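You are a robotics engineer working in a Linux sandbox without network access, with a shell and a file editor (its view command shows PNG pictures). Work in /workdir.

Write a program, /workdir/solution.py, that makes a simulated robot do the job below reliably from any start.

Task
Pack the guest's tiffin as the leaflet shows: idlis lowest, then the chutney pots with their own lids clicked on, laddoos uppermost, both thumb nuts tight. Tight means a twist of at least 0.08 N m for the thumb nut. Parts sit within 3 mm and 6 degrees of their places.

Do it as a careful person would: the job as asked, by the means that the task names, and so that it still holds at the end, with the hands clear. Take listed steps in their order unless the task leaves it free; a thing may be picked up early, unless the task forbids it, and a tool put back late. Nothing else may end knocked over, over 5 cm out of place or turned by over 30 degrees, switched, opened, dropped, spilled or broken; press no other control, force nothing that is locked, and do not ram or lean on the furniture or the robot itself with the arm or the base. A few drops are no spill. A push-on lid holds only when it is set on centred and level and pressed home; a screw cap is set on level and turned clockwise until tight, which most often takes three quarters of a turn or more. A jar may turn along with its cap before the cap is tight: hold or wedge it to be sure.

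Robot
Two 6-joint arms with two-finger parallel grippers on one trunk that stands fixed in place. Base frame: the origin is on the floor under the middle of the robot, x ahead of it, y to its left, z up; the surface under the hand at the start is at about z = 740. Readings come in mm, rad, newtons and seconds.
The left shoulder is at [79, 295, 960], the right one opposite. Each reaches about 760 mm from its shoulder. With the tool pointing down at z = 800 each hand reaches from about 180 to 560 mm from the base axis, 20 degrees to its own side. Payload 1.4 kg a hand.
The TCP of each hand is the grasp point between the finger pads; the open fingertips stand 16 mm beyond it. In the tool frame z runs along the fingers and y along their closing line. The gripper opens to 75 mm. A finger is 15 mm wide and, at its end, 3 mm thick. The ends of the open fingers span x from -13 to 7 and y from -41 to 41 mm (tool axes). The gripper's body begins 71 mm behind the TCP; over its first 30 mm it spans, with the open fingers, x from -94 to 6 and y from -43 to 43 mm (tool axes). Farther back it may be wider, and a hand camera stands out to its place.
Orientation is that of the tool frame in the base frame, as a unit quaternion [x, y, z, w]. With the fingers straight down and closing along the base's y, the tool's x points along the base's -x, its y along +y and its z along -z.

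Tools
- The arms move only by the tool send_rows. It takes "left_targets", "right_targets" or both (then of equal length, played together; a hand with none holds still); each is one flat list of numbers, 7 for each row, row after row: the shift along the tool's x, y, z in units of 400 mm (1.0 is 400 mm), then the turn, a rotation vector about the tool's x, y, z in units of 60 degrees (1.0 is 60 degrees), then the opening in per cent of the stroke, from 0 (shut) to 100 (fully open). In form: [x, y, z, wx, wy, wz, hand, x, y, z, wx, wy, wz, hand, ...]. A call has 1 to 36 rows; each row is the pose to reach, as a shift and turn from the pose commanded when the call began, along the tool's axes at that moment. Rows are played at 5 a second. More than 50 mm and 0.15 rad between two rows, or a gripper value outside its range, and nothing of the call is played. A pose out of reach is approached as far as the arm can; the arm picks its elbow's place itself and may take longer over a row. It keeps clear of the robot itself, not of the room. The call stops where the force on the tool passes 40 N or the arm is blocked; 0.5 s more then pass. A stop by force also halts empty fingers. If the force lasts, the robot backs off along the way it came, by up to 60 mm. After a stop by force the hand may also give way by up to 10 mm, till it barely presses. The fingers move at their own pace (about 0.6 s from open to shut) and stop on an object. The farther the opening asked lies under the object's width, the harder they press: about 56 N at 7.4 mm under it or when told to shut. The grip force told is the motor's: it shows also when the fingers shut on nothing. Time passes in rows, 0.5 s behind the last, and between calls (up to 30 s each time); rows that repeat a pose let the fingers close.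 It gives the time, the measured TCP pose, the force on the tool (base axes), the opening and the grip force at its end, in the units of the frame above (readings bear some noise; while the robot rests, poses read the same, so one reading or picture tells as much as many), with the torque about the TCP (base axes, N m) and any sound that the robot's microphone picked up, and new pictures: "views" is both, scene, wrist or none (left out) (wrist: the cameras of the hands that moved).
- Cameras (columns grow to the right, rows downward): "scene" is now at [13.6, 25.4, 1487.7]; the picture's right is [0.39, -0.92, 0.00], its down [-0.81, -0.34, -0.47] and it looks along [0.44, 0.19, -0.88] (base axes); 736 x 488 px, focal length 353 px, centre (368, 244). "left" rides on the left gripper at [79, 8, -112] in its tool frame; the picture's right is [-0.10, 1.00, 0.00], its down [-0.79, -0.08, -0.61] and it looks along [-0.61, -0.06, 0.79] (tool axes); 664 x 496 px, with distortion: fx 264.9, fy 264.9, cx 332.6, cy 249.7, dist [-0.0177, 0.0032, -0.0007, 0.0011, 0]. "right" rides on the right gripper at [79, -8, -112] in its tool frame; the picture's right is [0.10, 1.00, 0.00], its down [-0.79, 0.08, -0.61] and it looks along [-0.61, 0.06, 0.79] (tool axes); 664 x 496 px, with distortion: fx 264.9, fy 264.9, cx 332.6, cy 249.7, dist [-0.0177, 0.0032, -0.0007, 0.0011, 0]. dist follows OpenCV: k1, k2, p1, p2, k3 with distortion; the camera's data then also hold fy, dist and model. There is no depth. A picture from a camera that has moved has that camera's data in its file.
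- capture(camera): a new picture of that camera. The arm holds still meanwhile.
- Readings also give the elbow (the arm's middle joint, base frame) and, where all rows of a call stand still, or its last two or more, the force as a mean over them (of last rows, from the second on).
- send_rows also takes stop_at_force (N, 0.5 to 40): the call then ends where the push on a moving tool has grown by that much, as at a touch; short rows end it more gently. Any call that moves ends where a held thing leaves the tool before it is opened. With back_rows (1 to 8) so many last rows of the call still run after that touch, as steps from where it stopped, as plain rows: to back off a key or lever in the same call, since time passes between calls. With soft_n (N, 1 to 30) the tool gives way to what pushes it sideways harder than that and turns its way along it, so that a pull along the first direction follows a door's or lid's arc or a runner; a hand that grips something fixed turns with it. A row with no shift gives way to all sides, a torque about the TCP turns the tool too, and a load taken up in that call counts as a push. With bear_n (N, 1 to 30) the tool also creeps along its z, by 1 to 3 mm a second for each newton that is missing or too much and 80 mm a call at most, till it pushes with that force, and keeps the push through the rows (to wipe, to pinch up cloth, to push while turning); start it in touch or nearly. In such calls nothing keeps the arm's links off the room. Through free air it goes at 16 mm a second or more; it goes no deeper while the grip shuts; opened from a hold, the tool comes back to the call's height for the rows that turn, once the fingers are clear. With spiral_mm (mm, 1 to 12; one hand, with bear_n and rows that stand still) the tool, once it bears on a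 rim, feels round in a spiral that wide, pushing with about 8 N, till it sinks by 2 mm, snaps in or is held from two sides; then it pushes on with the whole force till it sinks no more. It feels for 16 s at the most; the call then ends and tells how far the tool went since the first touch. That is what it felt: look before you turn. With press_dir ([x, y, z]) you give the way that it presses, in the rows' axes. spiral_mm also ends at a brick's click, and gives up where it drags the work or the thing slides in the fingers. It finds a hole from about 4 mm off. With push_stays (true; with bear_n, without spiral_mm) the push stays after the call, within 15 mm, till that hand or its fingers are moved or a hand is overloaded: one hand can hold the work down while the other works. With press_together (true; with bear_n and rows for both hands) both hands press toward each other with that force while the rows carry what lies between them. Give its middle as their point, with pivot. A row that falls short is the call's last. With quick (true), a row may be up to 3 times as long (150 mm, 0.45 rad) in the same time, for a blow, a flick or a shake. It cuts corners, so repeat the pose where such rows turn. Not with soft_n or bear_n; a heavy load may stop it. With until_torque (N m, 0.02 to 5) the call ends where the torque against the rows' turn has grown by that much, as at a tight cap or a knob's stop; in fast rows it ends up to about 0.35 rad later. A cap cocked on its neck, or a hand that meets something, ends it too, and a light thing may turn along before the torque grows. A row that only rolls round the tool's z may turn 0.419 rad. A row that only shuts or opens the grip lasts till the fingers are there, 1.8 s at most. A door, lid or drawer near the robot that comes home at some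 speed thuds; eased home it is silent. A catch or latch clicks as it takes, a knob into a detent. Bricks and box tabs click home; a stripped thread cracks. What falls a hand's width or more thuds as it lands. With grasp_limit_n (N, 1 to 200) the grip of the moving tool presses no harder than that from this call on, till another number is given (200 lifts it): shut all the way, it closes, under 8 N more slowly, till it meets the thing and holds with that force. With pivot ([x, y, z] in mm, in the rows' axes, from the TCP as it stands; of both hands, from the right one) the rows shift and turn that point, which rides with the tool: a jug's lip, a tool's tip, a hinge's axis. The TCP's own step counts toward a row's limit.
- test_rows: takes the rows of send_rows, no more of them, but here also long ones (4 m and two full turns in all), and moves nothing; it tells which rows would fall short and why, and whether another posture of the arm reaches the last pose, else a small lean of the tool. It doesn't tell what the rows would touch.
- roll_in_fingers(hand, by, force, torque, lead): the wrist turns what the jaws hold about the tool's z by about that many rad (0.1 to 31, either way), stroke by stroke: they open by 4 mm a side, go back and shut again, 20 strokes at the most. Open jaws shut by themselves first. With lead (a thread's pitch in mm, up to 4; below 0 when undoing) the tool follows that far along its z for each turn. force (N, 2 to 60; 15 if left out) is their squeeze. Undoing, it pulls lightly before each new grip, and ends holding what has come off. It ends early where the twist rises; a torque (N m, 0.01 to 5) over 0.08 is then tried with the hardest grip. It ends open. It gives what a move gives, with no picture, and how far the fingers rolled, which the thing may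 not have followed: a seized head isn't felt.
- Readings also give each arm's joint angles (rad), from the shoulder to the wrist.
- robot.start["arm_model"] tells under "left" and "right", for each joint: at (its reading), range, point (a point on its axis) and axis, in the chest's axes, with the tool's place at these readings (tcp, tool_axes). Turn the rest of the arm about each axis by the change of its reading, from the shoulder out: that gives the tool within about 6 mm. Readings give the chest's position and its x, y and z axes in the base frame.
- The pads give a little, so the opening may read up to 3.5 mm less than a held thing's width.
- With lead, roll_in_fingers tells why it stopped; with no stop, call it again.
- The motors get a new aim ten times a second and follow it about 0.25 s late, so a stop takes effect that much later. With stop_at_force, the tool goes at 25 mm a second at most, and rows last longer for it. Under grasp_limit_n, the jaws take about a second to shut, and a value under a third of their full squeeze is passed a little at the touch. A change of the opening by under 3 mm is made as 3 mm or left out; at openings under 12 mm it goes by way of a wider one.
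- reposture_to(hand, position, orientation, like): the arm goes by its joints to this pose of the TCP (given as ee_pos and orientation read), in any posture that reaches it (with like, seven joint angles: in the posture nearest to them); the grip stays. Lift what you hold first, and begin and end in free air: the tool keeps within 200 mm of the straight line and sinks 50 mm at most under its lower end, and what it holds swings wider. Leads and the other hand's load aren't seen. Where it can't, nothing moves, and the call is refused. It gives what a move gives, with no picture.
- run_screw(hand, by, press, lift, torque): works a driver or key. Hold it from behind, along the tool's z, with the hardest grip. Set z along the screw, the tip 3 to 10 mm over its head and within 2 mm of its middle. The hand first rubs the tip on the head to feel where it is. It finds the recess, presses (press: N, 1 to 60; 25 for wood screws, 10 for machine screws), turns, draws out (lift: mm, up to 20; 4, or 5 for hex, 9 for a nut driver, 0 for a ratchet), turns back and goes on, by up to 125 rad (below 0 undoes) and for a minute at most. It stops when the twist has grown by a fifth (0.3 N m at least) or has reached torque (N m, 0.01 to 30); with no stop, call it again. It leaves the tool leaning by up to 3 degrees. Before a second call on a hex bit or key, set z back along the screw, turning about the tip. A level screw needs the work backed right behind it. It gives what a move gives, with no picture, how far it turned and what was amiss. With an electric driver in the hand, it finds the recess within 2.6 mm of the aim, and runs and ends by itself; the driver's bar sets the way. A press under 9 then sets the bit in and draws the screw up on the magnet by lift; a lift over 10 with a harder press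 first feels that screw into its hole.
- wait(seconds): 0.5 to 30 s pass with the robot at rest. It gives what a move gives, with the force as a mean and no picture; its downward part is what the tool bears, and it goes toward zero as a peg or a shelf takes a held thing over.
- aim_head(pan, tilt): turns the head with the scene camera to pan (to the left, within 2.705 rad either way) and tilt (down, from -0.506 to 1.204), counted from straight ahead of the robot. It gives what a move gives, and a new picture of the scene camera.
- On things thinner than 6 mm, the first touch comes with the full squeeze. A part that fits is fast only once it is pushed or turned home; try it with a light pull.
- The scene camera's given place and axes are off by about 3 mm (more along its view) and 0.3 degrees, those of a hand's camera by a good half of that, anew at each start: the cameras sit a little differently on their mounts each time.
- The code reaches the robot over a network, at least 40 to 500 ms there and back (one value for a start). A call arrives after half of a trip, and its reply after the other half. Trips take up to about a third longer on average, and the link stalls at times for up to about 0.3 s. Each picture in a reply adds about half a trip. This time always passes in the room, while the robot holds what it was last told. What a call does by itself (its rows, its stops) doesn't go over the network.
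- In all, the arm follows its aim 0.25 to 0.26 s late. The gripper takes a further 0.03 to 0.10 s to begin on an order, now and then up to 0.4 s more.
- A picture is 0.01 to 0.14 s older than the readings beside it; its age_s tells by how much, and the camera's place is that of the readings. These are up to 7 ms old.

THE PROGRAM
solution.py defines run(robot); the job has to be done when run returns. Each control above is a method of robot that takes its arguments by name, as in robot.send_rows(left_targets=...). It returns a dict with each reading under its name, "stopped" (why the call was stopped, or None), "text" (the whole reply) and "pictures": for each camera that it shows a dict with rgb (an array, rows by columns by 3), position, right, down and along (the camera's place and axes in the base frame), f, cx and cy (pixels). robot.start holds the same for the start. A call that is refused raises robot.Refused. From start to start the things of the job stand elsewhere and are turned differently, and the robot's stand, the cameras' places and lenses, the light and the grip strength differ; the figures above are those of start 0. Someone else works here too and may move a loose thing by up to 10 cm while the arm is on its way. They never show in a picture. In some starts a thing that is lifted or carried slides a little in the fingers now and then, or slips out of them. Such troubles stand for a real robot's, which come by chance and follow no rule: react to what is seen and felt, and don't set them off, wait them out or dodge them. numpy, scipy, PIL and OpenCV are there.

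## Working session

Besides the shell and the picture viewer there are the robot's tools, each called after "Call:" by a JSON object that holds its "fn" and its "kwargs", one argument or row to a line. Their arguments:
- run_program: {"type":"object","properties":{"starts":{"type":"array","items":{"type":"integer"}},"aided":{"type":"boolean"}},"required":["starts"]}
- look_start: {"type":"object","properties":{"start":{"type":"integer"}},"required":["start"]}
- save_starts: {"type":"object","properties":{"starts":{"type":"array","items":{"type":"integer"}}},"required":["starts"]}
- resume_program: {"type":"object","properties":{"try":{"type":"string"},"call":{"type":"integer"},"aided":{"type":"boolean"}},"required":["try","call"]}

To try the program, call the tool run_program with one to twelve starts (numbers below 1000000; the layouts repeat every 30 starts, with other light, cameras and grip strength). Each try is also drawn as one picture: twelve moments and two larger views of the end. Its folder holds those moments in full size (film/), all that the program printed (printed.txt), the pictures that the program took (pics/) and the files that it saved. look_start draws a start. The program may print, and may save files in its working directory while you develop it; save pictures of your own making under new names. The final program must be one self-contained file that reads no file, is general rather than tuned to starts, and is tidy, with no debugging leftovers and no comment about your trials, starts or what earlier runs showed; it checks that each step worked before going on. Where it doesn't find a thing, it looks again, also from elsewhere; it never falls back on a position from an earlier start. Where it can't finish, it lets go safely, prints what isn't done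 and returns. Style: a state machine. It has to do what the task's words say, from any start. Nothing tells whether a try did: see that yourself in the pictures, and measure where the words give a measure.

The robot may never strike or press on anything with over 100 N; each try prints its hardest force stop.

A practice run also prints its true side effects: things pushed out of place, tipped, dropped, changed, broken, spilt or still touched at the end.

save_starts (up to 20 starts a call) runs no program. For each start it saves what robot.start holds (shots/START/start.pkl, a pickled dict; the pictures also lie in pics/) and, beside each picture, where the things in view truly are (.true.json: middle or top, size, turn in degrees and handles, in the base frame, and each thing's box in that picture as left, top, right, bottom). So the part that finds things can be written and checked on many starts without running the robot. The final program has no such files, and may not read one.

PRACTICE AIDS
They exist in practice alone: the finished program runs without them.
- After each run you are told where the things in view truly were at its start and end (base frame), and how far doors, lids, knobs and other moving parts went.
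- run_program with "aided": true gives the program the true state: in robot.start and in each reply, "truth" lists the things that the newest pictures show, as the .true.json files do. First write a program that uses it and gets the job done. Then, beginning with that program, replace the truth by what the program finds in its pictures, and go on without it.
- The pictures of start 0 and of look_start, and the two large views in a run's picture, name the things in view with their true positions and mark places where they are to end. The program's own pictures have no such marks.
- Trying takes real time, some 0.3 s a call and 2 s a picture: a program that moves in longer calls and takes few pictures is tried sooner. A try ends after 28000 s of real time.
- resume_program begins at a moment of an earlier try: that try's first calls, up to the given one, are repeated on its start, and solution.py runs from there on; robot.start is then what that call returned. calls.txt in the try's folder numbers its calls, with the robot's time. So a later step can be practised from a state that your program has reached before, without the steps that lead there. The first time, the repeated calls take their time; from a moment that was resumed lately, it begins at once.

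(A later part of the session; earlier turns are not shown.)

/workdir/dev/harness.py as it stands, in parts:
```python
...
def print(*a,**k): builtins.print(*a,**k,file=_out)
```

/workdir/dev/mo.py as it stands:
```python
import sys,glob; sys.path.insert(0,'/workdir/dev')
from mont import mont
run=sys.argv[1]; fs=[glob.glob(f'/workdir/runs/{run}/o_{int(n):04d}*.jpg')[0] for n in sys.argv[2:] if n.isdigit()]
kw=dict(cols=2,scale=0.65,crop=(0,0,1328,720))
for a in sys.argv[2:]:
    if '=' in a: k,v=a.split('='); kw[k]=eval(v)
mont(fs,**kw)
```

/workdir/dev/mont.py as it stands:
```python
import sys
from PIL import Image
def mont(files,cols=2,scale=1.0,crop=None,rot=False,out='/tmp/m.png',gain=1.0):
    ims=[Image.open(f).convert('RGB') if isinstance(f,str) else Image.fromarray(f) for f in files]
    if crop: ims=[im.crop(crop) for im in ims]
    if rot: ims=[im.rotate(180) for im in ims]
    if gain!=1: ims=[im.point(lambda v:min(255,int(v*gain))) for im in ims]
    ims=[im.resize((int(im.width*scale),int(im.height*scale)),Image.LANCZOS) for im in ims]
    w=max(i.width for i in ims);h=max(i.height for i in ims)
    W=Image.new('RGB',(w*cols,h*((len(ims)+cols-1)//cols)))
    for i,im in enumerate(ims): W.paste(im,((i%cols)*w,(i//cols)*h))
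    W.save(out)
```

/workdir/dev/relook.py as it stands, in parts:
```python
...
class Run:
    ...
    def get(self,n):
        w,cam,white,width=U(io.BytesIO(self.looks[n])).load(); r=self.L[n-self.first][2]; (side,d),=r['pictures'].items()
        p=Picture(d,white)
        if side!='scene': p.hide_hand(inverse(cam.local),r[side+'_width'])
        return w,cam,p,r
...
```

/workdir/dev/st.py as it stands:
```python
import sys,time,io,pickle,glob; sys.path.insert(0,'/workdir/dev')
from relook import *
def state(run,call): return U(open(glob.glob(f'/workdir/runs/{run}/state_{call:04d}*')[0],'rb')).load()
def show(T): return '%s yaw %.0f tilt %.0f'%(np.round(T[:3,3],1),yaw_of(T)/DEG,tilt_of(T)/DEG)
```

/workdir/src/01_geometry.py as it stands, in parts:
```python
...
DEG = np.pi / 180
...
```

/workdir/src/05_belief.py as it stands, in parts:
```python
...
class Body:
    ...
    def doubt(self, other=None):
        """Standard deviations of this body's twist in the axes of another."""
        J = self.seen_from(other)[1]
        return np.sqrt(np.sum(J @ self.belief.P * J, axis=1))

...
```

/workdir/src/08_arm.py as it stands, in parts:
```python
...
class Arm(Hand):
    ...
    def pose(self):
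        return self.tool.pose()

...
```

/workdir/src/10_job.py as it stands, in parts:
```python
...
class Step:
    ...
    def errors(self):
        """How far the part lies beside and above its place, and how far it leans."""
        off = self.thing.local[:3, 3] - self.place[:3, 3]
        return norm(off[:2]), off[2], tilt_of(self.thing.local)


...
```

```bash
cd /workdir; for s in 0 7 20 21; do echo "--- $s"; grep -E "==|Setback|RESULT|STOP|plan|END|Error|heard" runs/021_start$s/out.txt | grep -vE "== (choose|check|fetch|put_in)" | cut -c1-170 | head -44; done
```

```text
--- 0
#0 == survey step 0 frame
   plan right red pot lid [235.2  20.4 740. ] yaw -0.2 tilt 0.0 pitch 0 to [ 355. -165.  740.] yaw 0.0 tilt 0.0 0.4s
#40 == set_aside step 0 frame
   plan left handle [316.4 152.9 740. ] yaw 81.7 tilt 0.0 pitch 0 to [325. 240. 740.] yaw 45.0 tilt 0.0 0.6s
#60 == set_aside step 0 frame
   plan left frame [456.9 213.8 739.7] yaw 1.8 tilt 0.0 pitch 0 to [310.  30. 740.] yaw 90.0 tilt 0.0 0.3s
   plan left tin [294.7 359.1 740.5] yaw 94.4 tilt 0.1 pitch 16 to [309.3  28.2 744.6] yaw 90.0 tilt 0.0 1.1s
   RESULT tin [-1.1 -0.5  5.7] yaw -0.4 tilt 0.3 off [-1.1 -0.5  1. ]
   plan right idli [ 520.2 -209.6  744. ] yaw 0.9 tilt 0.1 pitch 0 to [322.1   5.  748.7] yaw 89.4 tilt 0.1 3.1s
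   #158 STOP stopped in row 8 (right hand): the force on the tool passed its limit at 40 N (the readings are from after the stop); the commanded pose is now the measured 
   RESULT idli [  3.9 -28.9  19.2] yaw 0.2 tilt 0.2 off [ 26.4 -15.9  15.2]
Setback: the idli is not where it was put
#180 == recover step 2 idli
#185 == search step 2 idli
   plan right idli [ 518.8 -129.1  743.9] yaw -0.4 tilt 0.2 pitch 0 to [345.    4.8 749. ] yaw 87.0 tilt 0.1 2.0s
   #243 STOP stopped in row 8 (right hand): the force on the tool passed its limit at 40 N (the readings are from after the stop); the commanded pose is now the measured 
   RESULT idli [  0.1 -27.2  20.5] yaw 0.1 tilt 0.1 off [ 22.7 -14.2  16.5]
Setback: the idli is not where it was put
#265 == recover step 2 idli
#270 == search step 2 idli
   plan right idli [517.4 -48.9 743.7] yaw 0.2 tilt 0.1 pitch 0 to [360.9   2.3 749.2] yaw 83.9 tilt 0.3 0.8s
   #333 STOP stopped in row 3 (right hand): the arm was blocked (hand on something outside); the commanded pose is now the measured one
   RESULT idli [ -4.3 -26.7  19.8] yaw 0.1 tilt 0.1 off [ 18.2 -13.7  15.8]
Setback: the idli is not where it was put
#345 == recover step 2 idli
#350 == search step 2 idli
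Setback: the idli is nowhere to be seen
#399 == recover step 2 idli
#404 == search step 2 idli
Setback: the idli is nowhere to be seen
#452 == recover step 2 idli
#457 == search step 2 idli
Setback: the idli is nowhere to be seen
#505 == recover step 2 idli
#510 == search step 2 idli
Setback: the idli is nowhere to be seen
#558 == recover step 2 idli
#563 == search step 2 idli
Setback: the idli is nowhere to be seen
#611 == recover step 2 idli
#616 == search step 2 idli
Setback: the idli is nowhere to be seen
#664 == recover step 2 idli
#669 == search step 2 idli
--- 7
#0 == survey step 0 frame
   plan right handle [321.2 125.8 740. ] yaw 82.9 tilt 0.0 pitch 16 to [ 385. -210.  740.] yaw 0.0 tilt 0.0 0.7s
#36 == set_aside step 0 frame
   plan left frame [467.6 174.4 739.9] yaw 57.9 tilt 0.1 pitch 8 to [370. 100. 740.] yaw 60.0 tilt 0.0 0.3s
   plan left tin [562.4 362.  739.8] yaw 96.4 tilt 0.0 pitch 32 to [368.7  98.6 744.7] yaw 59.7 tilt 0.0 2.0s
   RESULT tin [-2.1 -2.   3.7] yaw 0.2 tilt 1.0 off [-2.1 -2.  -1. ]
   plan left idli [629.1   5.4 744. ] yaw 0.1 tilt 0.0 pitch 39 to [369.3  75.4 748.9] yaw 60.4 tilt 0.1 0.9s
Setback: the idli is not to be seen
#110 == recover step 2 idli
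   plan left idli [639.4  -0.  744. ] yaw 0.1 tilt 0.0 pitch 45 to [369.1  75.4 749. ] yaw 60.4 tilt 0.1 1.2s
Setback: the idli is not to be seen
#116 == recover step 2 idli
   plan left idli [637.6  -0.2 744. ] yaw -0.4 tilt 0.0 pitch 45 to [369.3  75.4 749. ] yaw 60.4 tilt 0.1 1.1s
Setback: the idli is not to be seen
#122 == recover step 2 idli
#125 == search step 2 idli
   #126 STOP stopped in row 24 (left hand): the arm was blocked; the commanded pose is now the measured one
Setback: the left hand was stopped: stopped in row 24 (left hand): the arm was blocked; the commanded pose is now the measured one
#126 == recover step 2 idli
#129 == search step 2 idli
   plan right idli [634.2 -78.7 744. ] yaw 0.0 tilt 0.0 pitch 45 to [370.1  73.7 749. ] yaw 60.1 tilt 0.1 0.7s
   RESULT idli [-10.3  -7.7  13.8] yaw -0.0 tilt 0.0 off [12.2  5.3  9.8]
Setback: the idli is not where it was put
#182 == recover step 2 idli
#187 == search step 2 idli
   plan right idli [ 630.1 -159.3  743.8] yaw -0.3 tilt 0.1 pitch 24 to [320.7  38.8 749.6] yaw 17.7 tilt 0.1 1.0s
   #242 STOP stopped in row 9 (right hand): the held thing left the tool; the commanded pose is now the measured one
Setback: the idli has slipped out
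#242 == recover step 2 idli
#247 == search step 2 idli
   plan right idli [635.7   0.9 743.7] yaw -0.3 tilt 0.0 pitch 39 to [330.2  38.  749.7] yaw 30.1 tilt 0.0 0.4s
   #302 STOP stopped in row 9 (right hand): the force on the tool passed its limit at 43 N (the readings are from after the stop); the commanded pose is now the measured 
   #315 STOP stopped in row 15 (right hand): the force on the tool passed its limit at 40 N (the readings are from after the stop); the commanded pose is now the measured
   RESULT idli [44.8 21.2 95.3] yaw -0.0 tilt 0.1 off [67.4 34.2 91.3]
Setback: the idli is not where it was put
#324 == recover step 2 idli
#328 == search step 2 idli
Setback: the idli is nowhere to be seen
#377 == recover step 2 idli
#382 == search step 2 idli
Setback: the idli is nowhere to be seen
#430 == recover step 2 idli
#435 == search step 2 idli
Setback: the idli is nowhere to be seen
--- 20
#0 == survey step 0 frame
   plan left green pot [300.7 -79.7 740. ] yaw 0.5 tilt 0.0 pitch 24 to [460.   0. 740.] yaw 0.0 tilt 0.0 0.6s
#40 == set_aside step 0 frame
   plan left frame [473.7 155.7 739.9] yaw 89.6 tilt 0.0 pitch 8 to [310. -30. 740.] yaw 90.0 tilt 0.0 0.3s
   plan left tin [561.6 337.4 739.8] yaw -4.4 tilt 0.1 pitch 16 to [309.4 -30.2 744.7] yaw 89.9 tilt 0.0 0.9s
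   RESULT tin [ 0.1 -0.6  5.4] yaw -0.5 tilt 0.2 off [ 0.1 -0.6  0.7]
   plan right idli [ 550.5 -262.9  744.3] yaw 2.0 tilt 0.1 pitch 0 to [322.5 -53.1 748.7] yaw 89.5 tilt 0.1 2.8s
   #143 STOP stopped in row 8 (right hand): the force on the tool passed its limit at 40 N (the readings are from after the stop); the commanded pose is now the measured 
   RESULT idli [ -3.2 -29.5  18.1] yaw 0.0 tilt 0.1 off [ 19.3 -16.5  14.1]
Setback: the idli is not where it was put
#165 == recover step 2 idli
#170 == search step 2 idli
   plan right idli [ 559.4 -182.6  744. ] yaw 1.4 tilt 0.1 pitch 0 to [344.  -47.5 749.4] yaw 89.6 tilt 0.1 2.3s
   #241 STOP stopped in row 3 (right hand): the force on the tool passed its limit at 40 N (the readings are from after the stop); the commanded pose is now the measured 
   RESULT idli [-19.8 -16.2  21. ] yaw 0.0 tilt 0.2 off [ 2.8 -3.2 17. ]
Setback: the idli is not where it was put
#248 == recover step 2 idli
#253 == search step 2 idli
   plan left idli [ 567.6 -103.2  743.8] yaw 0.1 tilt 0.1 pitch 45 to [353.7 -52.3 749.4] yaw 77.0 tilt 0.3 0.7s
Setback: the idli is not to be seen
#284 == recover step 2 idli
#289 == search step 2 idli
   plan right idli [ 567.5 -103.3  743.8] yaw -0.2 tilt 0.1 pitch 16 to [353.7 -52.4 749.4] yaw 77.1 tilt 0.3 0.7s
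   #346 STOP stopped in row 8 (right hand): the force on the tool passed its limit at 40 N (the readings are from after the stop); the commanded pose is now the measured 
Setback: the idli has slipped out
#350 == recover step 2 idli
#355 == search step 2 idli
Setback: the idli is nowhere to be seen
#403 == recover step 2 idli
#408 == search step 2 idli
Setback: the idli is nowhere to be seen
#456 == recover step 2 idli
#461 == search step 2 idli
Setback: the idli is nowhere to be seen
#509 == recover step 2 idli
#514 == search step 2 idli
Setback: the idli is nowhere to be seen
#562 == recover step 2 idli
#567 == search step 2 idli
Setback: the idli is nowhere to be seen
#615 == recover step 2 idli
#620 == search step 2 idli
Setback: the idli is nowhere to be seen
#668 == recover step 2 idli
--- 21
#0 == survey step 0 frame
   plan left thumb nut [354.4 -24.8 740. ] yaw 0.0 tilt 0.0 pitch 0 to [250.  30. 740.] yaw 0.0 tilt 0.0 0.9s
#38 == set_aside step 0 frame
   plan left frame [493.   67.6 739.6] yaw 80.2 tilt 0.0 pitch 16 to [400.  10. 740.] yaw 90.0 tilt 0.0 0.3s
   plan left tin [312.7 545.4 739.9] yaw 127.0 tilt 0.1 pitch 16 to [398.7  11.9 744.6] yaw 89.9 tilt 0.0 2.1s
   RESULT tin [-0.4 -0.3  5.7] yaw 0.2 tilt 0.4 off [-0.4 -0.3  1. ]
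   plan right idli [ 516.3 -294.8  743.9] yaw 1.0 tilt 0.0 pitch 0 to [411.5 -10.7 748.9] yaw 89.8 tilt 0.1 3.4s
   #141 STOP stopped in row 8 (right hand): the force on the tool passed its limit at 40 N (the readings are from after the stop); the commanded pose is now the measured 
   RESULT idli [ -4.6 -32.2  22.1] yaw 0.1 tilt 0.1 off [ 17.9 -19.2  18.1]
Setback: the idli is not where it was put
#163 == recover step 2 idli
#167 == search step 2 idli
   plan left idli [ 507.7 -133.6  744. ] yaw 1.8 tilt 0.1 pitch 39 to [426.8  -8.5 748.9] yaw 84.7 tilt 0.1 1.9s
   RESULT idli [-27.4 -23.7  17.2] yaw 0.0 tilt 0.1 off [ -4.9 -10.7  13.2]
Setback: the idli is not where it was put
#242 == recover step 2 idli
#247 == search step 2 idli
   plan right idli [ 511.9 -213.5  744.1] yaw 2.2 tilt 0.1 pitch 8 to [432.7 -19.1 749.1] yaw 76.7 tilt 0.2 0.8s
   RESULT idli [-18.  -15.6  12.4] yaw -0.0 tilt 0.0 off [ 4.6 -2.6  8.4]
Setback: the idli is not where it was put
#317 == recover step 2 idli
#322 == search step 2 idli
Setback: the idli is nowhere to be seen
#370 == recover step 2 idli
#375 == search step 2 idli
Setback: the idli is nowhere to be seen
#423 == recover step 2 idli
#428 == search step 2 idli
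Setback: the idli is nowhere to be seen
#476 == recover step 2 idli
#481 == search step 2 idli
Setback: the idli is nowhere to be seen
#529 == recover step 2 idli
#534 == search step 2 idli
Setback: the idli is nowhere to be seen
#582 == recover step 2 idli
#587 == search step 2 idli
Setback: the idli is nowhere to be seen
#635 == recover step 2 idli
#640 == search step 2 idli
Setback: the idli is nowhere to be seen
#688 == recover step 2 idli
#693 == search step 2 idli
Setback: the idli is nowhere to be seen
```

```bash
cd /workdir && awk '/== fetch step 2/{f=1} f{print} /== recover/{if(f)exit}' runs/021_start0/out.txt | cut -c1-230; awk '/== fetch step 2/{f=1} f{print} /== recover/{if(f)exit}' runs/021_start21/out.txt | cut -c1-230
```

```text
#126 == fetch step 2 idli
    #128 fingers 52.0 -> 52.1  F 0.1
  #130 look 11 idli 1.00/1.00 [ 520.2 -209.4  744. ] yaw 1.3 tilt 0.1 | truth [ 520. -209.  754.] yaw -89 tilt 0 z [744.0, 764.0]
  #132 look 9 idli 1.00/1.00 [ 520.3 -209.4  744. ] yaw 1.7 tilt 0.1 | truth [ 520. -209.  754.] yaw -89 tilt 0 z [744.0, 764.0]
    settle 1.3 -> 1.3 (0)
    settle 1.4 -> 1.9 (5)
    #139 fingers 0.0 -> 38.1  F 5.9
  #142 look 9 idli 1.00/0.58 [ 517.9 -209.2  754.3] yaw 1.7 tilt 0.7 | truth [ 518. -209.  764.] yaw -89 tilt 0 z [754.0, 774.0] inhand [-0.2 -0.8 -0.  -0.5  0.2 -0.5]
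#142 == put_in step 2 idli
  #144 look 12 idli 1.00/0.60 [323.7   6.1 915.7] yaw 38.7 tilt 0.7 | truth [325.   6. 926.] yaw -52 tilt 1 z [915.0, 936.0] inhand [ 0.1 -0.6  0.  -0.3 -0.1  0.3]
  #146 look 6 idli 0.87/0.62 [340.6  32.2 832.5] yaw 38.0 tilt 8.5 | truth [341.  30. 843.] yaw -53 tilt 8 z [830.0, 856.0] inhand [-0.2 -0.5  0.  -0.3  0.1  0.4]
    settle 38.1 -> 40.2 (3)
  #150 look 5 idli 0.97/0.62 [342.   36.6 830.6] yaw 37.8 tilt 9.8 | truth [343.  34. 842.] yaw -53 tilt 9 z [828.0, 855.0] inhand [-0.1 -0.4  0.  -0.2  0.   0.3]
    settle 41.7 -> 46.4 (3)
  #154 look 6 idli 0.90/0.62 [344.7  43.  829.4] yaw 37.6 tilt 10.7 | truth [345.  40. 841.] yaw -53 tilt 9 z [827.0, 855.0] inhand [-0.1 -0.2  0.  -0.   0.   0.1]
    settle 47.7 -> 50.5 (3)
   #158 STOP stopped in row 8 (right hand): the force on the tool passed its limit at 40 N (the readings are from after the stop); the commanded pose is now the measured one
  #159 look 5 idli UNSEEN [338.8  30.7 767.4] yaw 37.4 tilt 5.7 | truth [340.  29. 777.] yaw -54 tilt 4 z [765.0, 788.0] inhand [-0.  -0.   0.  -0.1 -0.  -0. ]
    settle 31.9 -> 30.9 (3)
  #163 look 3 idli UNSEEN [338.6  30.3 766.9] yaw 37.7 tilt 5.9 | truth [340.  29. 776.] yaw -54 tilt 4 z [765.0, 788.0] inhand [ 0.  0.  0.  0. -0.  0.]
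    settle 31.4 -> 29.8 (3)
  #167 look 4 idli UNSEEN [338.5  29.4 766. ] yaw 38.3 tilt 6.4 | truth [340.  28. 776.] yaw -53 tilt 4 z [764.0, 787.0] inhand [ 0.  0. -0.  0.  0.  0.]
    settle 30.5 -> 29.4 (3)
    settle 29.0 -> 27.5 (3)
    #176 fingers 45.0 -> 42.0  F 0.0
#177 == check step 2 idli
  #178 look 6 idli UNSEEN [338.7  30.5 763.8] yaw 88.7 tilt 0.3 | truth [329.  12. 770.] yaw -53 tilt 8 z [757.0, 783.0]
  #180 look 7 idli UNSEEN [362.2  30.4 763.7] yaw 87.2 tilt 0.3
   RESULT idli [  3.9 -28.9  19.2] yaw 0.2 tilt 0.2 off [ 26.4 -15.9  15.2]
Setback: the idli is not where it was put
#180 == recover step 2 idli
#114 == fetch step 2 idli
    #116 fingers 52.0 -> 52.0  F 0.0
  #118 look 13 idli 1.00/1.00 [ 516.3 -294.4  743.9] yaw 1.3 tilt 0.0 | truth [ 515. -294.  754.] yaw -87 tilt 0 z [744.0, 764.0]
  #120 look 9 idli 1.00/1.00 [ 516.2 -294.4  743.9] yaw 1.3 tilt 0.0 | truth [ 515. -294.  754.] yaw -87 tilt 0 z [744.0, 764.0]
    settle 1.9 -> 1.9 (0)
    settle 0.7 -> 0.7 (0)
    #122 fingers 0.0 -> 37.8  F 6.0
  #125 look 8 idli 1.00/0.62 [ 514.7 -292.7  752.2] yaw 1.3 tilt 0.9 | truth [ 513. -292.  762.] yaw -87 tilt 1 z [752.0, 772.0] inhand [-0.2 -0.8 -0.  -1.1  0.1 -0.8]
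#125 == put_in step 2 idli
  #127 look 9 idli 0.97/0.62 [411.5 -10.1 917.5] yaw 69.6 tilt 1.2 | truth [411. -11. 927.] yaw -18 tilt 1 z [917.0, 938.0] inhand [ 0.1 -1.1 -0.  -0.5 -0.1  0.3]
  #129 look 9 idli 0.77/0.62 [431.3  10.4 833.9] yaw 69.9 tilt 7.9 | truth [430.   8. 845.] yaw -18 tilt 7 z [832.0, 859.0] inhand [-0.1 -0.3 -0.  -0.1  0.   0.3]
    settle 33.9 -> 35.3 (3)
  #133 look 8 idli 0.70/0.62 [434.4  12.2 832.5] yaw 69.8 tilt 8.4 | truth [433.   9. 845.] yaw -19 tilt 8 z [832.0, 859.0] inhand [ 0.  -0.2 -0.  -0.   0.   0.1] doubted ['tin']
    settle 35.9 -> 42.8 (3)
  #137 look 7 idli 0.87/0.62 [440.5  20.1 830.2] yaw 69.6 tilt 9.9 | truth [439.  17. 844.] yaw -19 tilt 10 z [829.0, 858.0] inhand [-0.1 -0.3 -0.  -0.2 -0.   0.2]
    settle 44.0 -> 46.7 (3)
   #141 STOP stopped in row 8 (right hand): the force on the tool passed its limit at 40 N (the readings are from after the stop); the commanded pose is now the measured one
  #142 look 5 idli UNSEEN [435.   10.  768.1] yaw 69.3 tilt 5.6 | truth [433.   7. 778.] yaw -20 tilt 5 z [766.0, 791.0] inhand [ 0.  0. -0. -0.  0.  0.] doubted ['tin']
    settle 30.5 -> 29.0 (3)
  #146 look 6 idli UNSEEN [434.3   9.6 767. ] yaw 69.5 tilt 5.7 | truth [433.   7. 778.] yaw -20 tilt 5 z [766.0, 790.0] inhand [ 0.  0. -0.  0.  0. -0.]
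    settle 29.6 -> 27.7 (3)
  #150 look 6 idli UNSEEN [433.6   8.8 766.1] yaw 70.1 tilt 5.7 | truth [433.   6. 777.] yaw -19 tilt 5 z [765.0, 790.0] inhand [0. 0. 0. 0. 0. 0.]
    settle 28.4 -> 25.5 (3)
    settle 25.5 -> 23.9 (3)
    #159 fingers 45.0 -> 43.7  F 0.1
#160 == check step 2 idli
  #161 look 6 idli UNSEEN [431.5   9.  766.7] yaw 90.1 tilt 0.2 | truth [420.  -7. 772.] yaw -21 tilt 13 z [756.0, 788.0]
  #163 look 10 idli UNSEEN [447.2   8.2 766.5] yaw 84.7 tilt 0.1
   RESULT idli [ -4.6 -32.2  22.1] yaw 0.1 tilt 0.1 off [ 17.9 -19.2  18.1]
Setback: the idli is not where it was put
#163 == recover step 2 idli
```

```bash
cd /workdir && awk '/== fetch step 2/{f=1} f{print} /#247 == search/{if(f)exit}' runs/021_start7/out.txt | cut -c1-200; python3 dev/mo.py 021_start7 108 110 113 $(ls runs/021_start7 | grep -E "o_01(5|6)" | cut -c3-6 | head -3) scale=0.55 "crop=(0,0,1328,992)" cols=3
```

```text
#105 == fetch step 2 idli
    #106 fingers 52.0 -> 51.8  F 0.1
  #108 look 8 idli 1.00/0.88 [629.4   5.4 744. ] yaw 0.1 tilt 0.0 | truth [630.   5. 754.] yaw -91 tilt 0 z [744.0, 764.0]
  #110 look 0 idli UNSEEN [629.4   5.4 744. ] yaw 0.1 tilt 0.0 | truth [630.   5. 754.] yaw -91 tilt 0 z [744.0, 764.0] doubted ['idli', 'laddoo', 'laddoo', 'laddoo', 'laddoo']
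Setback: the idli is not to be seen
#110 == recover step 2 idli
    #111 fingers 52.0 -> 51.8  F 0.1
  #113 look 7 idli 1.00/1.00 [639.4  -0.  744. ] yaw 0.1 tilt 0.0 | truth [630.   5. 754.] yaw -91 tilt 0 z [744.0, 764.0]
#113 == choose step 2 idli
   plan left idli [639.4  -0.  744. ] yaw 0.1 tilt 0.0 pitch 45 to [369.1  75.4 749. ] yaw 60.4 tilt 0.1 1.2s
#113 == fetch step 2 idli
    #114 fingers 52.0 -> 51.8  F 0.2
  #116 look 0 idli UNSEEN [639.4  -0.  744. ] yaw 0.1 tilt 0.0 | truth [630.   5. 754.] yaw -91 tilt 0 z [744.0, 764.0] doubted ['idli', 'idli', 'idli', 'laddoo', 'laddoo', 'laddoo']
Setback: the idli is not to be seen
#116 == recover step 2 idli
    #117 fingers 52.0 -> 51.8  F 0.2
  #119 look 7 idli 1.00/1.00 [637.6  -0.2 744. ] yaw -0.4 tilt 0.0 | truth [635.   1. 754.] yaw -92 tilt 0 z [744.0, 764.0]
#119 == choose step 2 idli
   plan left idli [637.6  -0.2 744. ] yaw -0.4 tilt 0.0 pitch 45 to [369.3  75.4 749. ] yaw 60.4 tilt 0.1 1.1s
#119 == fetch step 2 idli
    #120 fingers 52.0 -> 51.8  F 0.1
  #122 look 0 idli UNSEEN [637.6  -0.2 744. ] yaw -0.4 tilt 0.0 | truth [635.   1. 754.] yaw -92 tilt 0 z [744.0, 764.0] doubted ['idli', 'idli', 'laddoo', 'laddoo', 'thumb nut', 'red pot']
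Setback: the idli is not to be seen
#122 == recover step 2 idli
    #123 fingers 52.0 -> 51.8  F 0.0
  #125 look 5 idli 1.00/1.00 [675.5 -19.5 744.1] yaw -0.1 tilt 0.0 doubted ['laddoo', 'laddoo', 'thumb nut', 'red pot']
#125 == search step 2 idli
   #126 STOP stopped in row 24 (left hand): the arm was blocked; the commanded pose is now the measured one
Setback: the left hand was stopped: stopped in row 24 (left hand): the arm was blocked; the commanded pose is now the measured one
#126 == recover step 2 idli
    #127 fingers 52.0 -> 51.8  F 0.1
  #129 look 0 idli UNSEEN [675.5 -19.5 744.1] yaw -0.1 tilt 0.0 doubted ['laddoo', 'laddoo', 'thumb nut', 'red pot']
#129 == search step 2 idli
#131 == choose step 2 idli
   plan right idli [634.2 -78.7 744. ] yaw 0.0 tilt 0.0 pitch 45 to [370.1  73.7 749. ] yaw 60.1 tilt 0.1 0.7s
#131 == fetch step 2 idli
    #132 fingers 52.0 -> 51.8  F 0.1
  #134 look 7 idli 1.00/1.00 [633.4 -79.1 743.9] yaw -0.0 tilt 0.0 | truth [632. -79. 754.] yaw -92 tilt 0 z [744.0, 764.0]
  #136 look 5 idli 0.86/0.73 [633.4 -79.1 743.9] yaw 0.0 tilt 0.0 | truth [632. -79. 754.] yaw -92 tilt 0 z [744.0, 764.0] doubted ['laddoo']
    settle 3.6 -> 0.5 (2)
    settle 3.4 -> 0.7 (1)
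    #141 fingers 0.0 -> 38.2  F 5.3
  #144 look 5 idli 1.00/0.42 [631.4 -80.6 747.7] yaw -0.1 tilt 1.3 | truth [630. -80. 758.] yaw -92 tilt 1 z [747.0, 768.0] inhand [-0.   0.4  0.  -0.7 -0.1  0.4]
#144 == put_in step 2 idli
  #146 look 4 idli 0.88/0.71 [374.7  71.4 917.7] yaw 79.5 tilt 0.6 | truth [375.  71. 927.] yaw -13 tilt 0 z [917.0, 937.0] inhand [ 0.  -0.6 -0.   0.5  0.1 -0.2]
  #148 look 3 idli 0.73/0.69 [374.6  77.4 806.9] yaw 79.7 tilt 1.6 | truth [374.  77. 816.] yaw -12 tilt 1 z [806.0, 827.0] inhand [ 0.5 -0.2  0.  -0.1 -0.3 -0.3]
    settle 16.4 -> 1.5 (3)
  #152 look 4 idli 0.82/0.69 [361.8  71.4 797.3] yaw 73.2 tilt 1.1 | truth [362.  70. 807.] yaw -18 tilt 0 z [797.0, 817.0] inhand [ 0.5  1.2  0.  -0.4  0.4  0.2] doubted ['tin']
    settle 13.1 -> 0.7 (3)
  #156 look 3 idli 0.67/0.69 [350.8  65.1 796.8] yaw 65.0 tilt 1.2 | truth [351.  64. 806.] yaw -26 tilt 0 z [796.0, 816.0] inhand [ 0.2  0.6 -0.  -0.2  0.3  0.1] doubted ['tin']
    settle 11.6 -> 0.8 (3)
  #161 look 1 idli UNSEEN [342.8  65.6 766.2] yaw 55.7 tilt 1.6 | truth [343.  65. 775.] yaw -35 tilt 3 z [764.0, 787.0] inhand [ 0.   0.  -0.  -0.   0.  -0.1] doubted ['tin']
    settle 8.2 -> 9.5 (3)
  #165 look 1 idli UNSEEN [343.4  67.7 764.2] yaw 56.0 tilt 2.0 | truth [343.  67. 774.] yaw -35 tilt 3 z [762.0, 785.0] inhand [ 0.  0.  0. -0.  0.  0.] doubted ['tin']
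    settle 9.5 -> 9.5 (3)
  #169 look 1 idli UNSEEN [343.7  68.5 762.9] yaw 55.9 tilt 1.8 | truth [344.  68. 773.] yaw -35 tilt 3 z [761.0, 784.0] inhand [ 0.   0.   0.  -0.   0.   0.1] doubted ['tin']
    settle 9.9 -> 9.1 (3)
    settle 12.7 -> 13.4 (3)
    #178 fingers 45.0 -> 42.8  F 0.0
#179 == check step 2 idli
  #180 look 2 idli UNSEEN [346.8  71.6 759.1] yaw 35.5 tilt 0.1 | truth [341.  54. 759.] yaw -39 tilt 0 z [749.0, 769.0] doubted ['tin']
  #182 look 2 idli UNSEEN [346.8  71.6 759.2] yaw 35.5 tilt 0.1 | truth [341.  54. 759.] yaw -39 tilt 0 z [749.0, 769.0]
   RESULT idli [-10.3  -7.7  13.8] yaw -0.0 tilt 0.0 off [12.2  5.3  9.8]
Setback: the idli is not where it was put
#182 == recover step 2 idli
    #183 fingers 45.0 -> 44.6  F 0.0
  #185 look 3 idli UNSEEN [346.8  71.6 759.2] yaw 35.5 tilt 0.1 | truth [341.  54. 759.] yaw -39 tilt 0 z [749.0, 769.0]
  #187 look 3 idli UNSEEN [346.8  71.6 759.2] yaw 35.5 tilt 0.1 | truth [341.  54. 759.] yaw -39 tilt 0 z [749.0, 769.0]
#187 == search step 2 idli
  #192 look 12 idli UNSEEN [346.8  71.6 759.2] yaw 35.5 tilt 0.1 | truth [341.  54. 759.] yaw -39 tilt 0 z [749.0, 769.0]
  #194 look 3 idli UNSEEN [346.8  71.6 759.2] yaw 35.5 tilt 0.1 | truth [341.  54. 759.] yaw -39 tilt 0 z [749.0, 769.0]
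  #196 look 3 idli UNSEEN [346.8  71.6 759.2] yaw 35.5 tilt 0.1 | truth [341.  54. 759.] yaw -39 tilt 0 z [749.0, 769.0]
  #198 look 10 idli UNSEEN [346.8  71.6 759.2] yaw 35.5 tilt 0.1 | truth [341.  54. 759.] yaw -39 tilt 0 z [749.0, 769.0]
  #200 look 14 idli UNSEEN [346.8  71.6 759.2] yaw 35.5 tilt 0.1 | truth [341.  54. 759.] yaw -39 tilt 0 z [749.0, 769.0]
  #203 look 16 idli UNSEEN [346.8  71.6 759.2] yaw 35.5 tilt 0.1 | truth [341.  54. 759.] yaw -39 tilt 0 z [749.0, 769.0]
  #205 look 7 idli UNSEEN [346.8  71.6 759.2] yaw 35.5 tilt 0.1 | truth [341.  54. 759.] yaw -39 tilt 0 z [749.0, 769.0]
  #207 look 14 idli UNSEEN [346.8  71.6 759.2] yaw 35.5 tilt 0.1 | truth [341.  54. 759.] yaw -39 tilt 0 z [749.0, 769.0]
  #209 look 11 idli UNSEEN [346.8  71.6 759.2] yaw 35.5 tilt 0.1 | truth [341.  54. 759.] yaw -39 tilt 0 z [749.0, 769.0]
  #211 look 17 idli UNSEEN [346.8  71.6 759.2] yaw 35.5 tilt 0.1 | truth [341.  54. 759.] yaw -39 tilt 0 z [749.0, 769.0]
#211 == choose step 2 idli
   plan right idli [ 630.1 -159.3  743.8] yaw -0.3 tilt 0.1 pitch 24 to [320.7  38.8 749.6] yaw 17.7 tilt 0.1 1.0s
#211 == fetch step 2 idli
    #212 fingers 52.0 -> 51.8  F 0.1
  #214 look 6 idli 1.00/1.00 [ 630.  -159.3  743.8] yaw -0.1 tilt 0.1 | truth [ 629. -159.  754.] yaw -92 tilt 0 z [744.0, 764.0]
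  #216 look 5 idli 1.00/1.00 [ 629.9 -159.3  743.7] yaw -0.0 tilt 0.1 | truth [ 629. -159.  754.] yaw -92 tilt 0 z [744.0, 764.0]
    settle 1.4 -> 1.4 (0)
    settle 1.8 -> 2.2 (5)
    #223 fingers 0.0 -> 37.8  F 5.5
  #226 look 5 idli 0.71/0.71 [ 630.8 -159.5  753.8] yaw 0.3 tilt 0.8 | truth [ 629. -159.  765.] yaw -92 tilt 0 z [755.0, 776.0] inhand [-0.7 -0.5  0.   0.6  0.5  1. ]
#226 == put_in step 2 idli
  #228 look 12 idli 0.94/0.71 [320.9  36.1 919.1] yaw 37.0 tilt 17.0 | truth [323.  38. 928.] yaw -54 tilt 18 z [911.0, 945.0] inhand [ 0.6 -0.2 -0.   0.2 -0.4 -0.8]
  #230 look 5 idli UNSEEN [325.8  46.7 817.9] yaw 37.3 tilt 13.7 | truth [327.  48. 828.] yaw -54 tilt 15 z [812.0, 844.0] inhand [-0. -0. -0. -0.  0. -0.]
    settle 16.1 -> 18.0 (3)
  #234 look 6 idli 0.71/0.71 [328.7  49.6 816.3] yaw 37.2 tilt 12.2 | truth [330.  51. 826.] yaw -54 tilt 14 z [811.0, 842.0] inhand [ 0.2 -0.5 -0.  -0.2 -0.   0. ]
    settle 19.0 -> 23.1 (3)
  #238 look 6 idli 0.74/0.71 [335.6  51.5 815.5] yaw 36.9 tilt 11.8 | truth [337.  53. 825.] yaw -55 tilt 13 z [810.0, 841.0] inhand [ 0.1  0.1  0.   0.2 -0.1 -0.3]
    settle 24.5 -> 25.9 (3)
   #242 STOP stopped in row 9 (right hand): the held thing left the tool; the commanded pose is now the measured one
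Setback: the idli has slipped out
#242 == recover step 2 idli
    #243 fingers 36.0 -> 35.6  F 0.2
  #245 look 7 idli UNSEEN [321.1  37.8 743.8] yaw 37.7 tilt 17.4
  #247 look 3 idli UNSEEN [321.1  37.8 743.8] yaw 37.7 tilt 17.4
#247 == search step 2 idli
```

View /tmp/m.png

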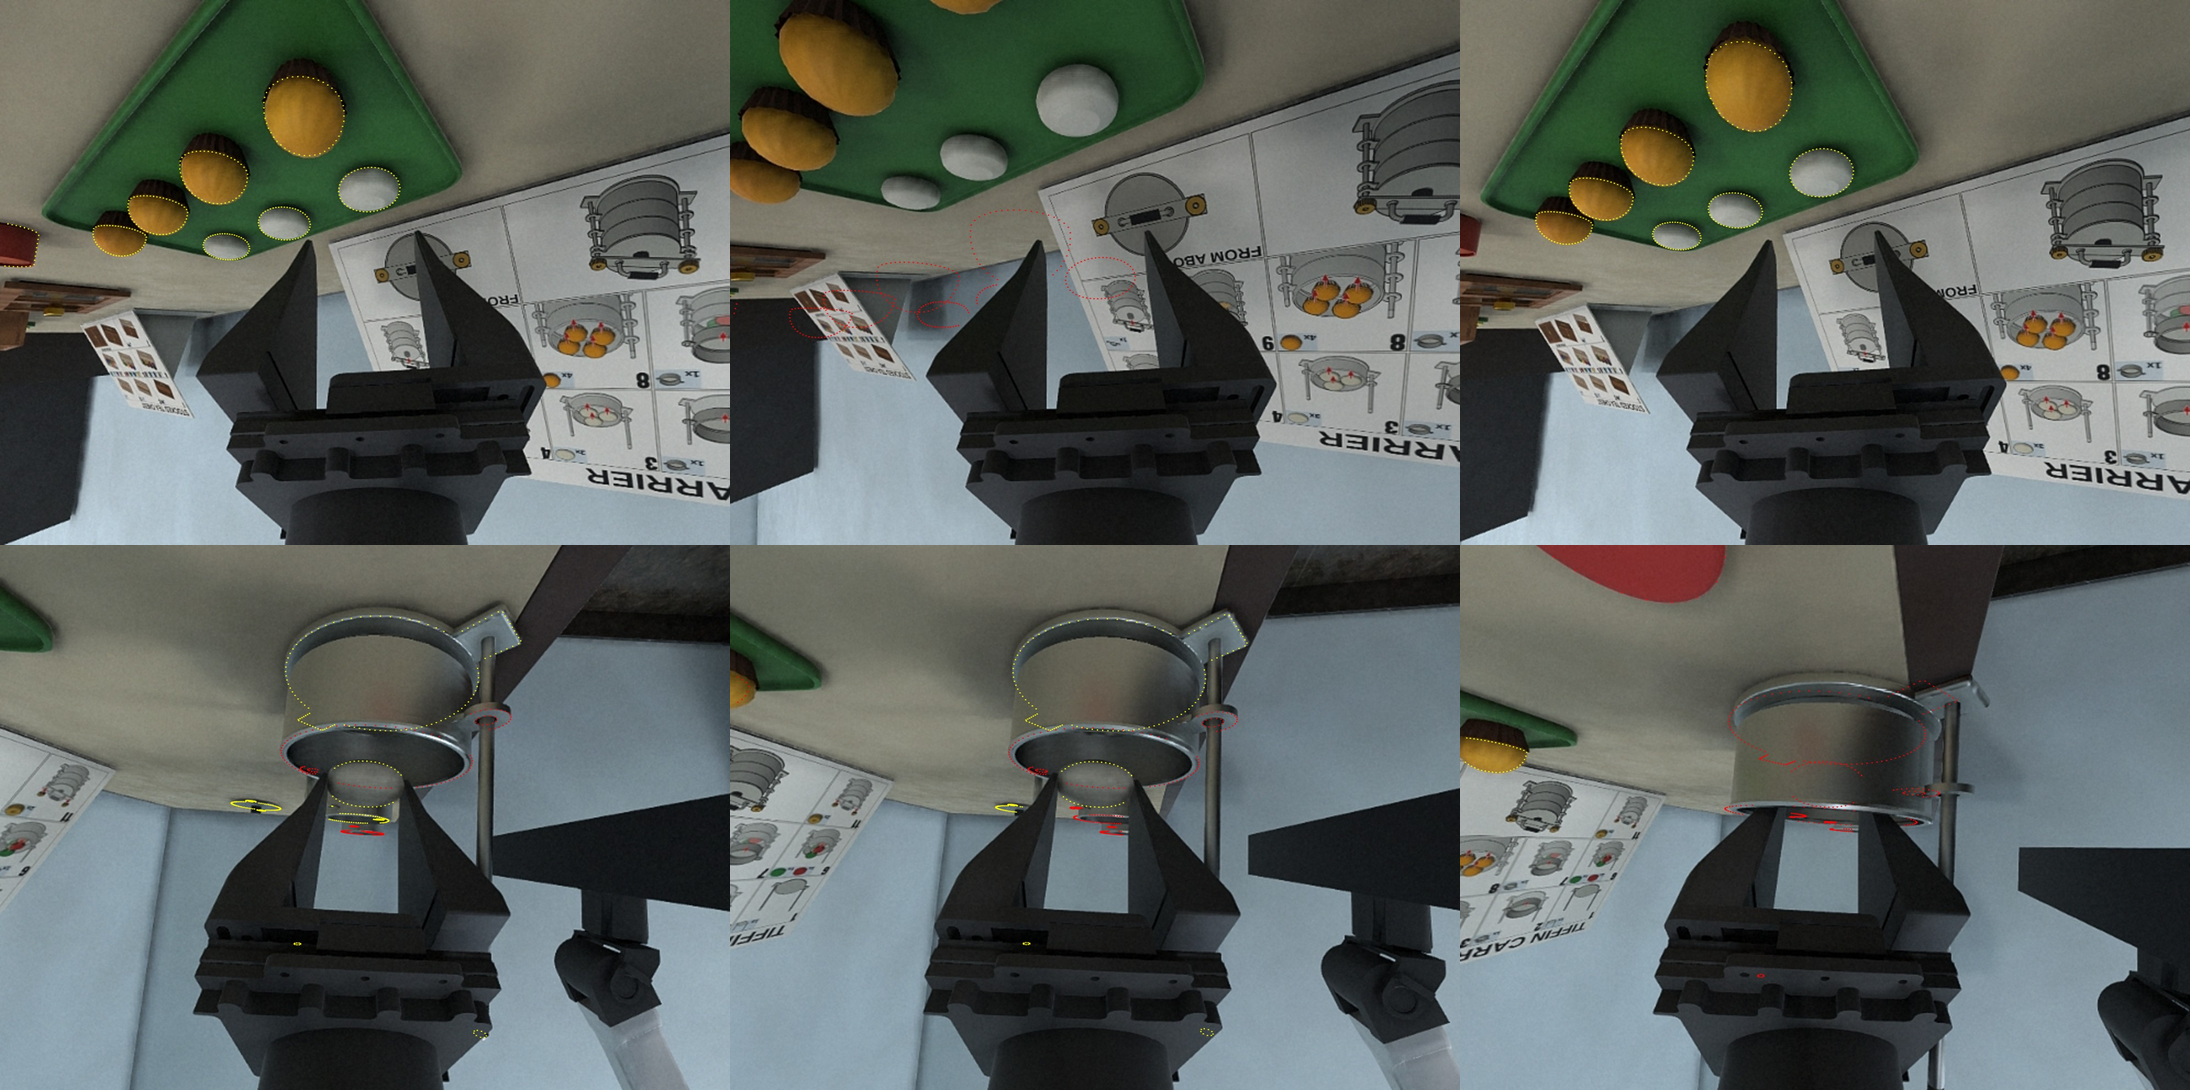

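```bash
cd /workdir && cat > /tmp/a.py <<'E'
import sys; sys.path.insert(0,'/workdir/dev')
from st import *
R=Run('021_start7')
for n in list(range(107,114))+[126]:
    name,kw,r=R.L[n]
    print(n,name,r['clock'],r['left_ee_pos'],r['left_joint angles'],r['left_ft_force'],r['left_elbow'],r['text'].split('\n')[0][:150])
    if r.get('pictures'): print('    pic',{k:(p['position'],p['along'],p.get('age_s')) for k,p in r['pictures'].items()})
for n in (108,110,113):
    w,cam,p,r=R.get(n); print(n,show(cam.pose()),cam.pose()[:3,2],cam.doubt(), cam.parent.parent.errors[:6]/DEG)
print(R.L[0][2]['arm_model']['left']['range'])
E
python3 /tmp/a.py
```

```text
107 send_rows 230.8 [605.2, 30.5, 801.9] [0.449, 1.176, 0.0, 0.77, 0.616, 1.524, -0.03] [9.8, -4.5, -0.1] [298.1, 186.0, 1061.1] clock: 230.8
108 send_rows 231.6 [605.1, 30.5, 801.4] [0.449, 1.178, 0.0, 0.77, 0.616, 1.525, -0.031] [-1.4, -0.2, -0.2] [298.0, 184.9, 1061.0] clock: 231.6
    pic {'left': (array([498.6,  99.4, 850.7]), array([ 0.8 , -0.51, -0.33]), 0.102)}
109 send_rows 233.9 [616.3, 27.0, 754.0] [0.447, 1.461, 0.0, 0.374, 0.77, 1.525, -0.03] [7.3, -4.2, -1.8] [314.9, 177.8, 989.0] clock: 233.9
110 send_rows 234.7 [613.2, 28.6, 744.2] [0.447, 1.478, 0.0, 0.372, 0.771, 1.525, -0.03] [9.8, -5.2, -3.8] [315.0, 178.0, 984.0] clock: 234.7
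    pic {'left': (array([509.1,  95.6, 800.9]), array([ 0.78, -0.5 , -0.38]), 0.107)}
111 send_rows 236.4 [617.3, 26.7, 750.1] [0.447, 1.47, 0.0, 0.374, 0.757, 1.525, -0.03] [9.3, -5.0, -4.0] [315.0, 177.8, 987.1] clock: 236.4
112 send_rows 238.4 [624.0, 23.8, 806.2] [0.445, 1.395, 0.0, 0.323, 0.836, 1.525, -0.031] [-7.0, 2.0, 1.0] [313.0, 179.0, 1005.9] clock: 238.4
113 send_rows 239.1 [624.0, 24.0, 808.6] [0.445, 1.395, 0.0, 0.311, 0.845, 1.525, -0.031] [-5.1, 1.1, 1.8] [313.0, 179.0, 1005.9] clock: 239.1
    pic {'left': (array([516.7,  92.6, 856.4]), array([ 0.8 , -0.51, -0.31]), 0.087)}
126 send_rows 267.9 [414.4, 297.7, 1216.0] [0.002, -0.377, 0.0, 1.655, 0.614, 1.566, 0.019] [-1.0, -0.7, -4.7] [-17.0, 300.0, 1205.0] clock: 267.9
108 [486.1  95.9 850.7] yaw 56 tilt 103 [ 0.81 -0.54 -0.23] [0.   0.   0.   1.2  1.48 0.56] [ 0.15 -0.12 -0.01 -6.57 -0.02 -1.31]
110 [493.5  92.7 799.5] yaw 56 tilt 107 [ 0.8  -0.53 -0.29] [0.   0.   0.   1.15 1.46 0.42] [ 0.25  0.22 -0.13 -6.67  0.01 -1.29]
113 [501.8  89.  856.2] yaw 56 tilt 103 [ 0.82 -0.54 -0.22] [0.   0.   0.   1.16 1.48 0.47] [ 0.25  0.22 -0.13 -6.67  0.01 -1.29]
[[-2.58309, 3.01942], [-1.53589, 2.05949], [0.0, 0.0], [0.03491, 3.05433], [-1.53589, 1.53589], [0.03491, 3.10669], [-2.05949, 2.05949]]
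```

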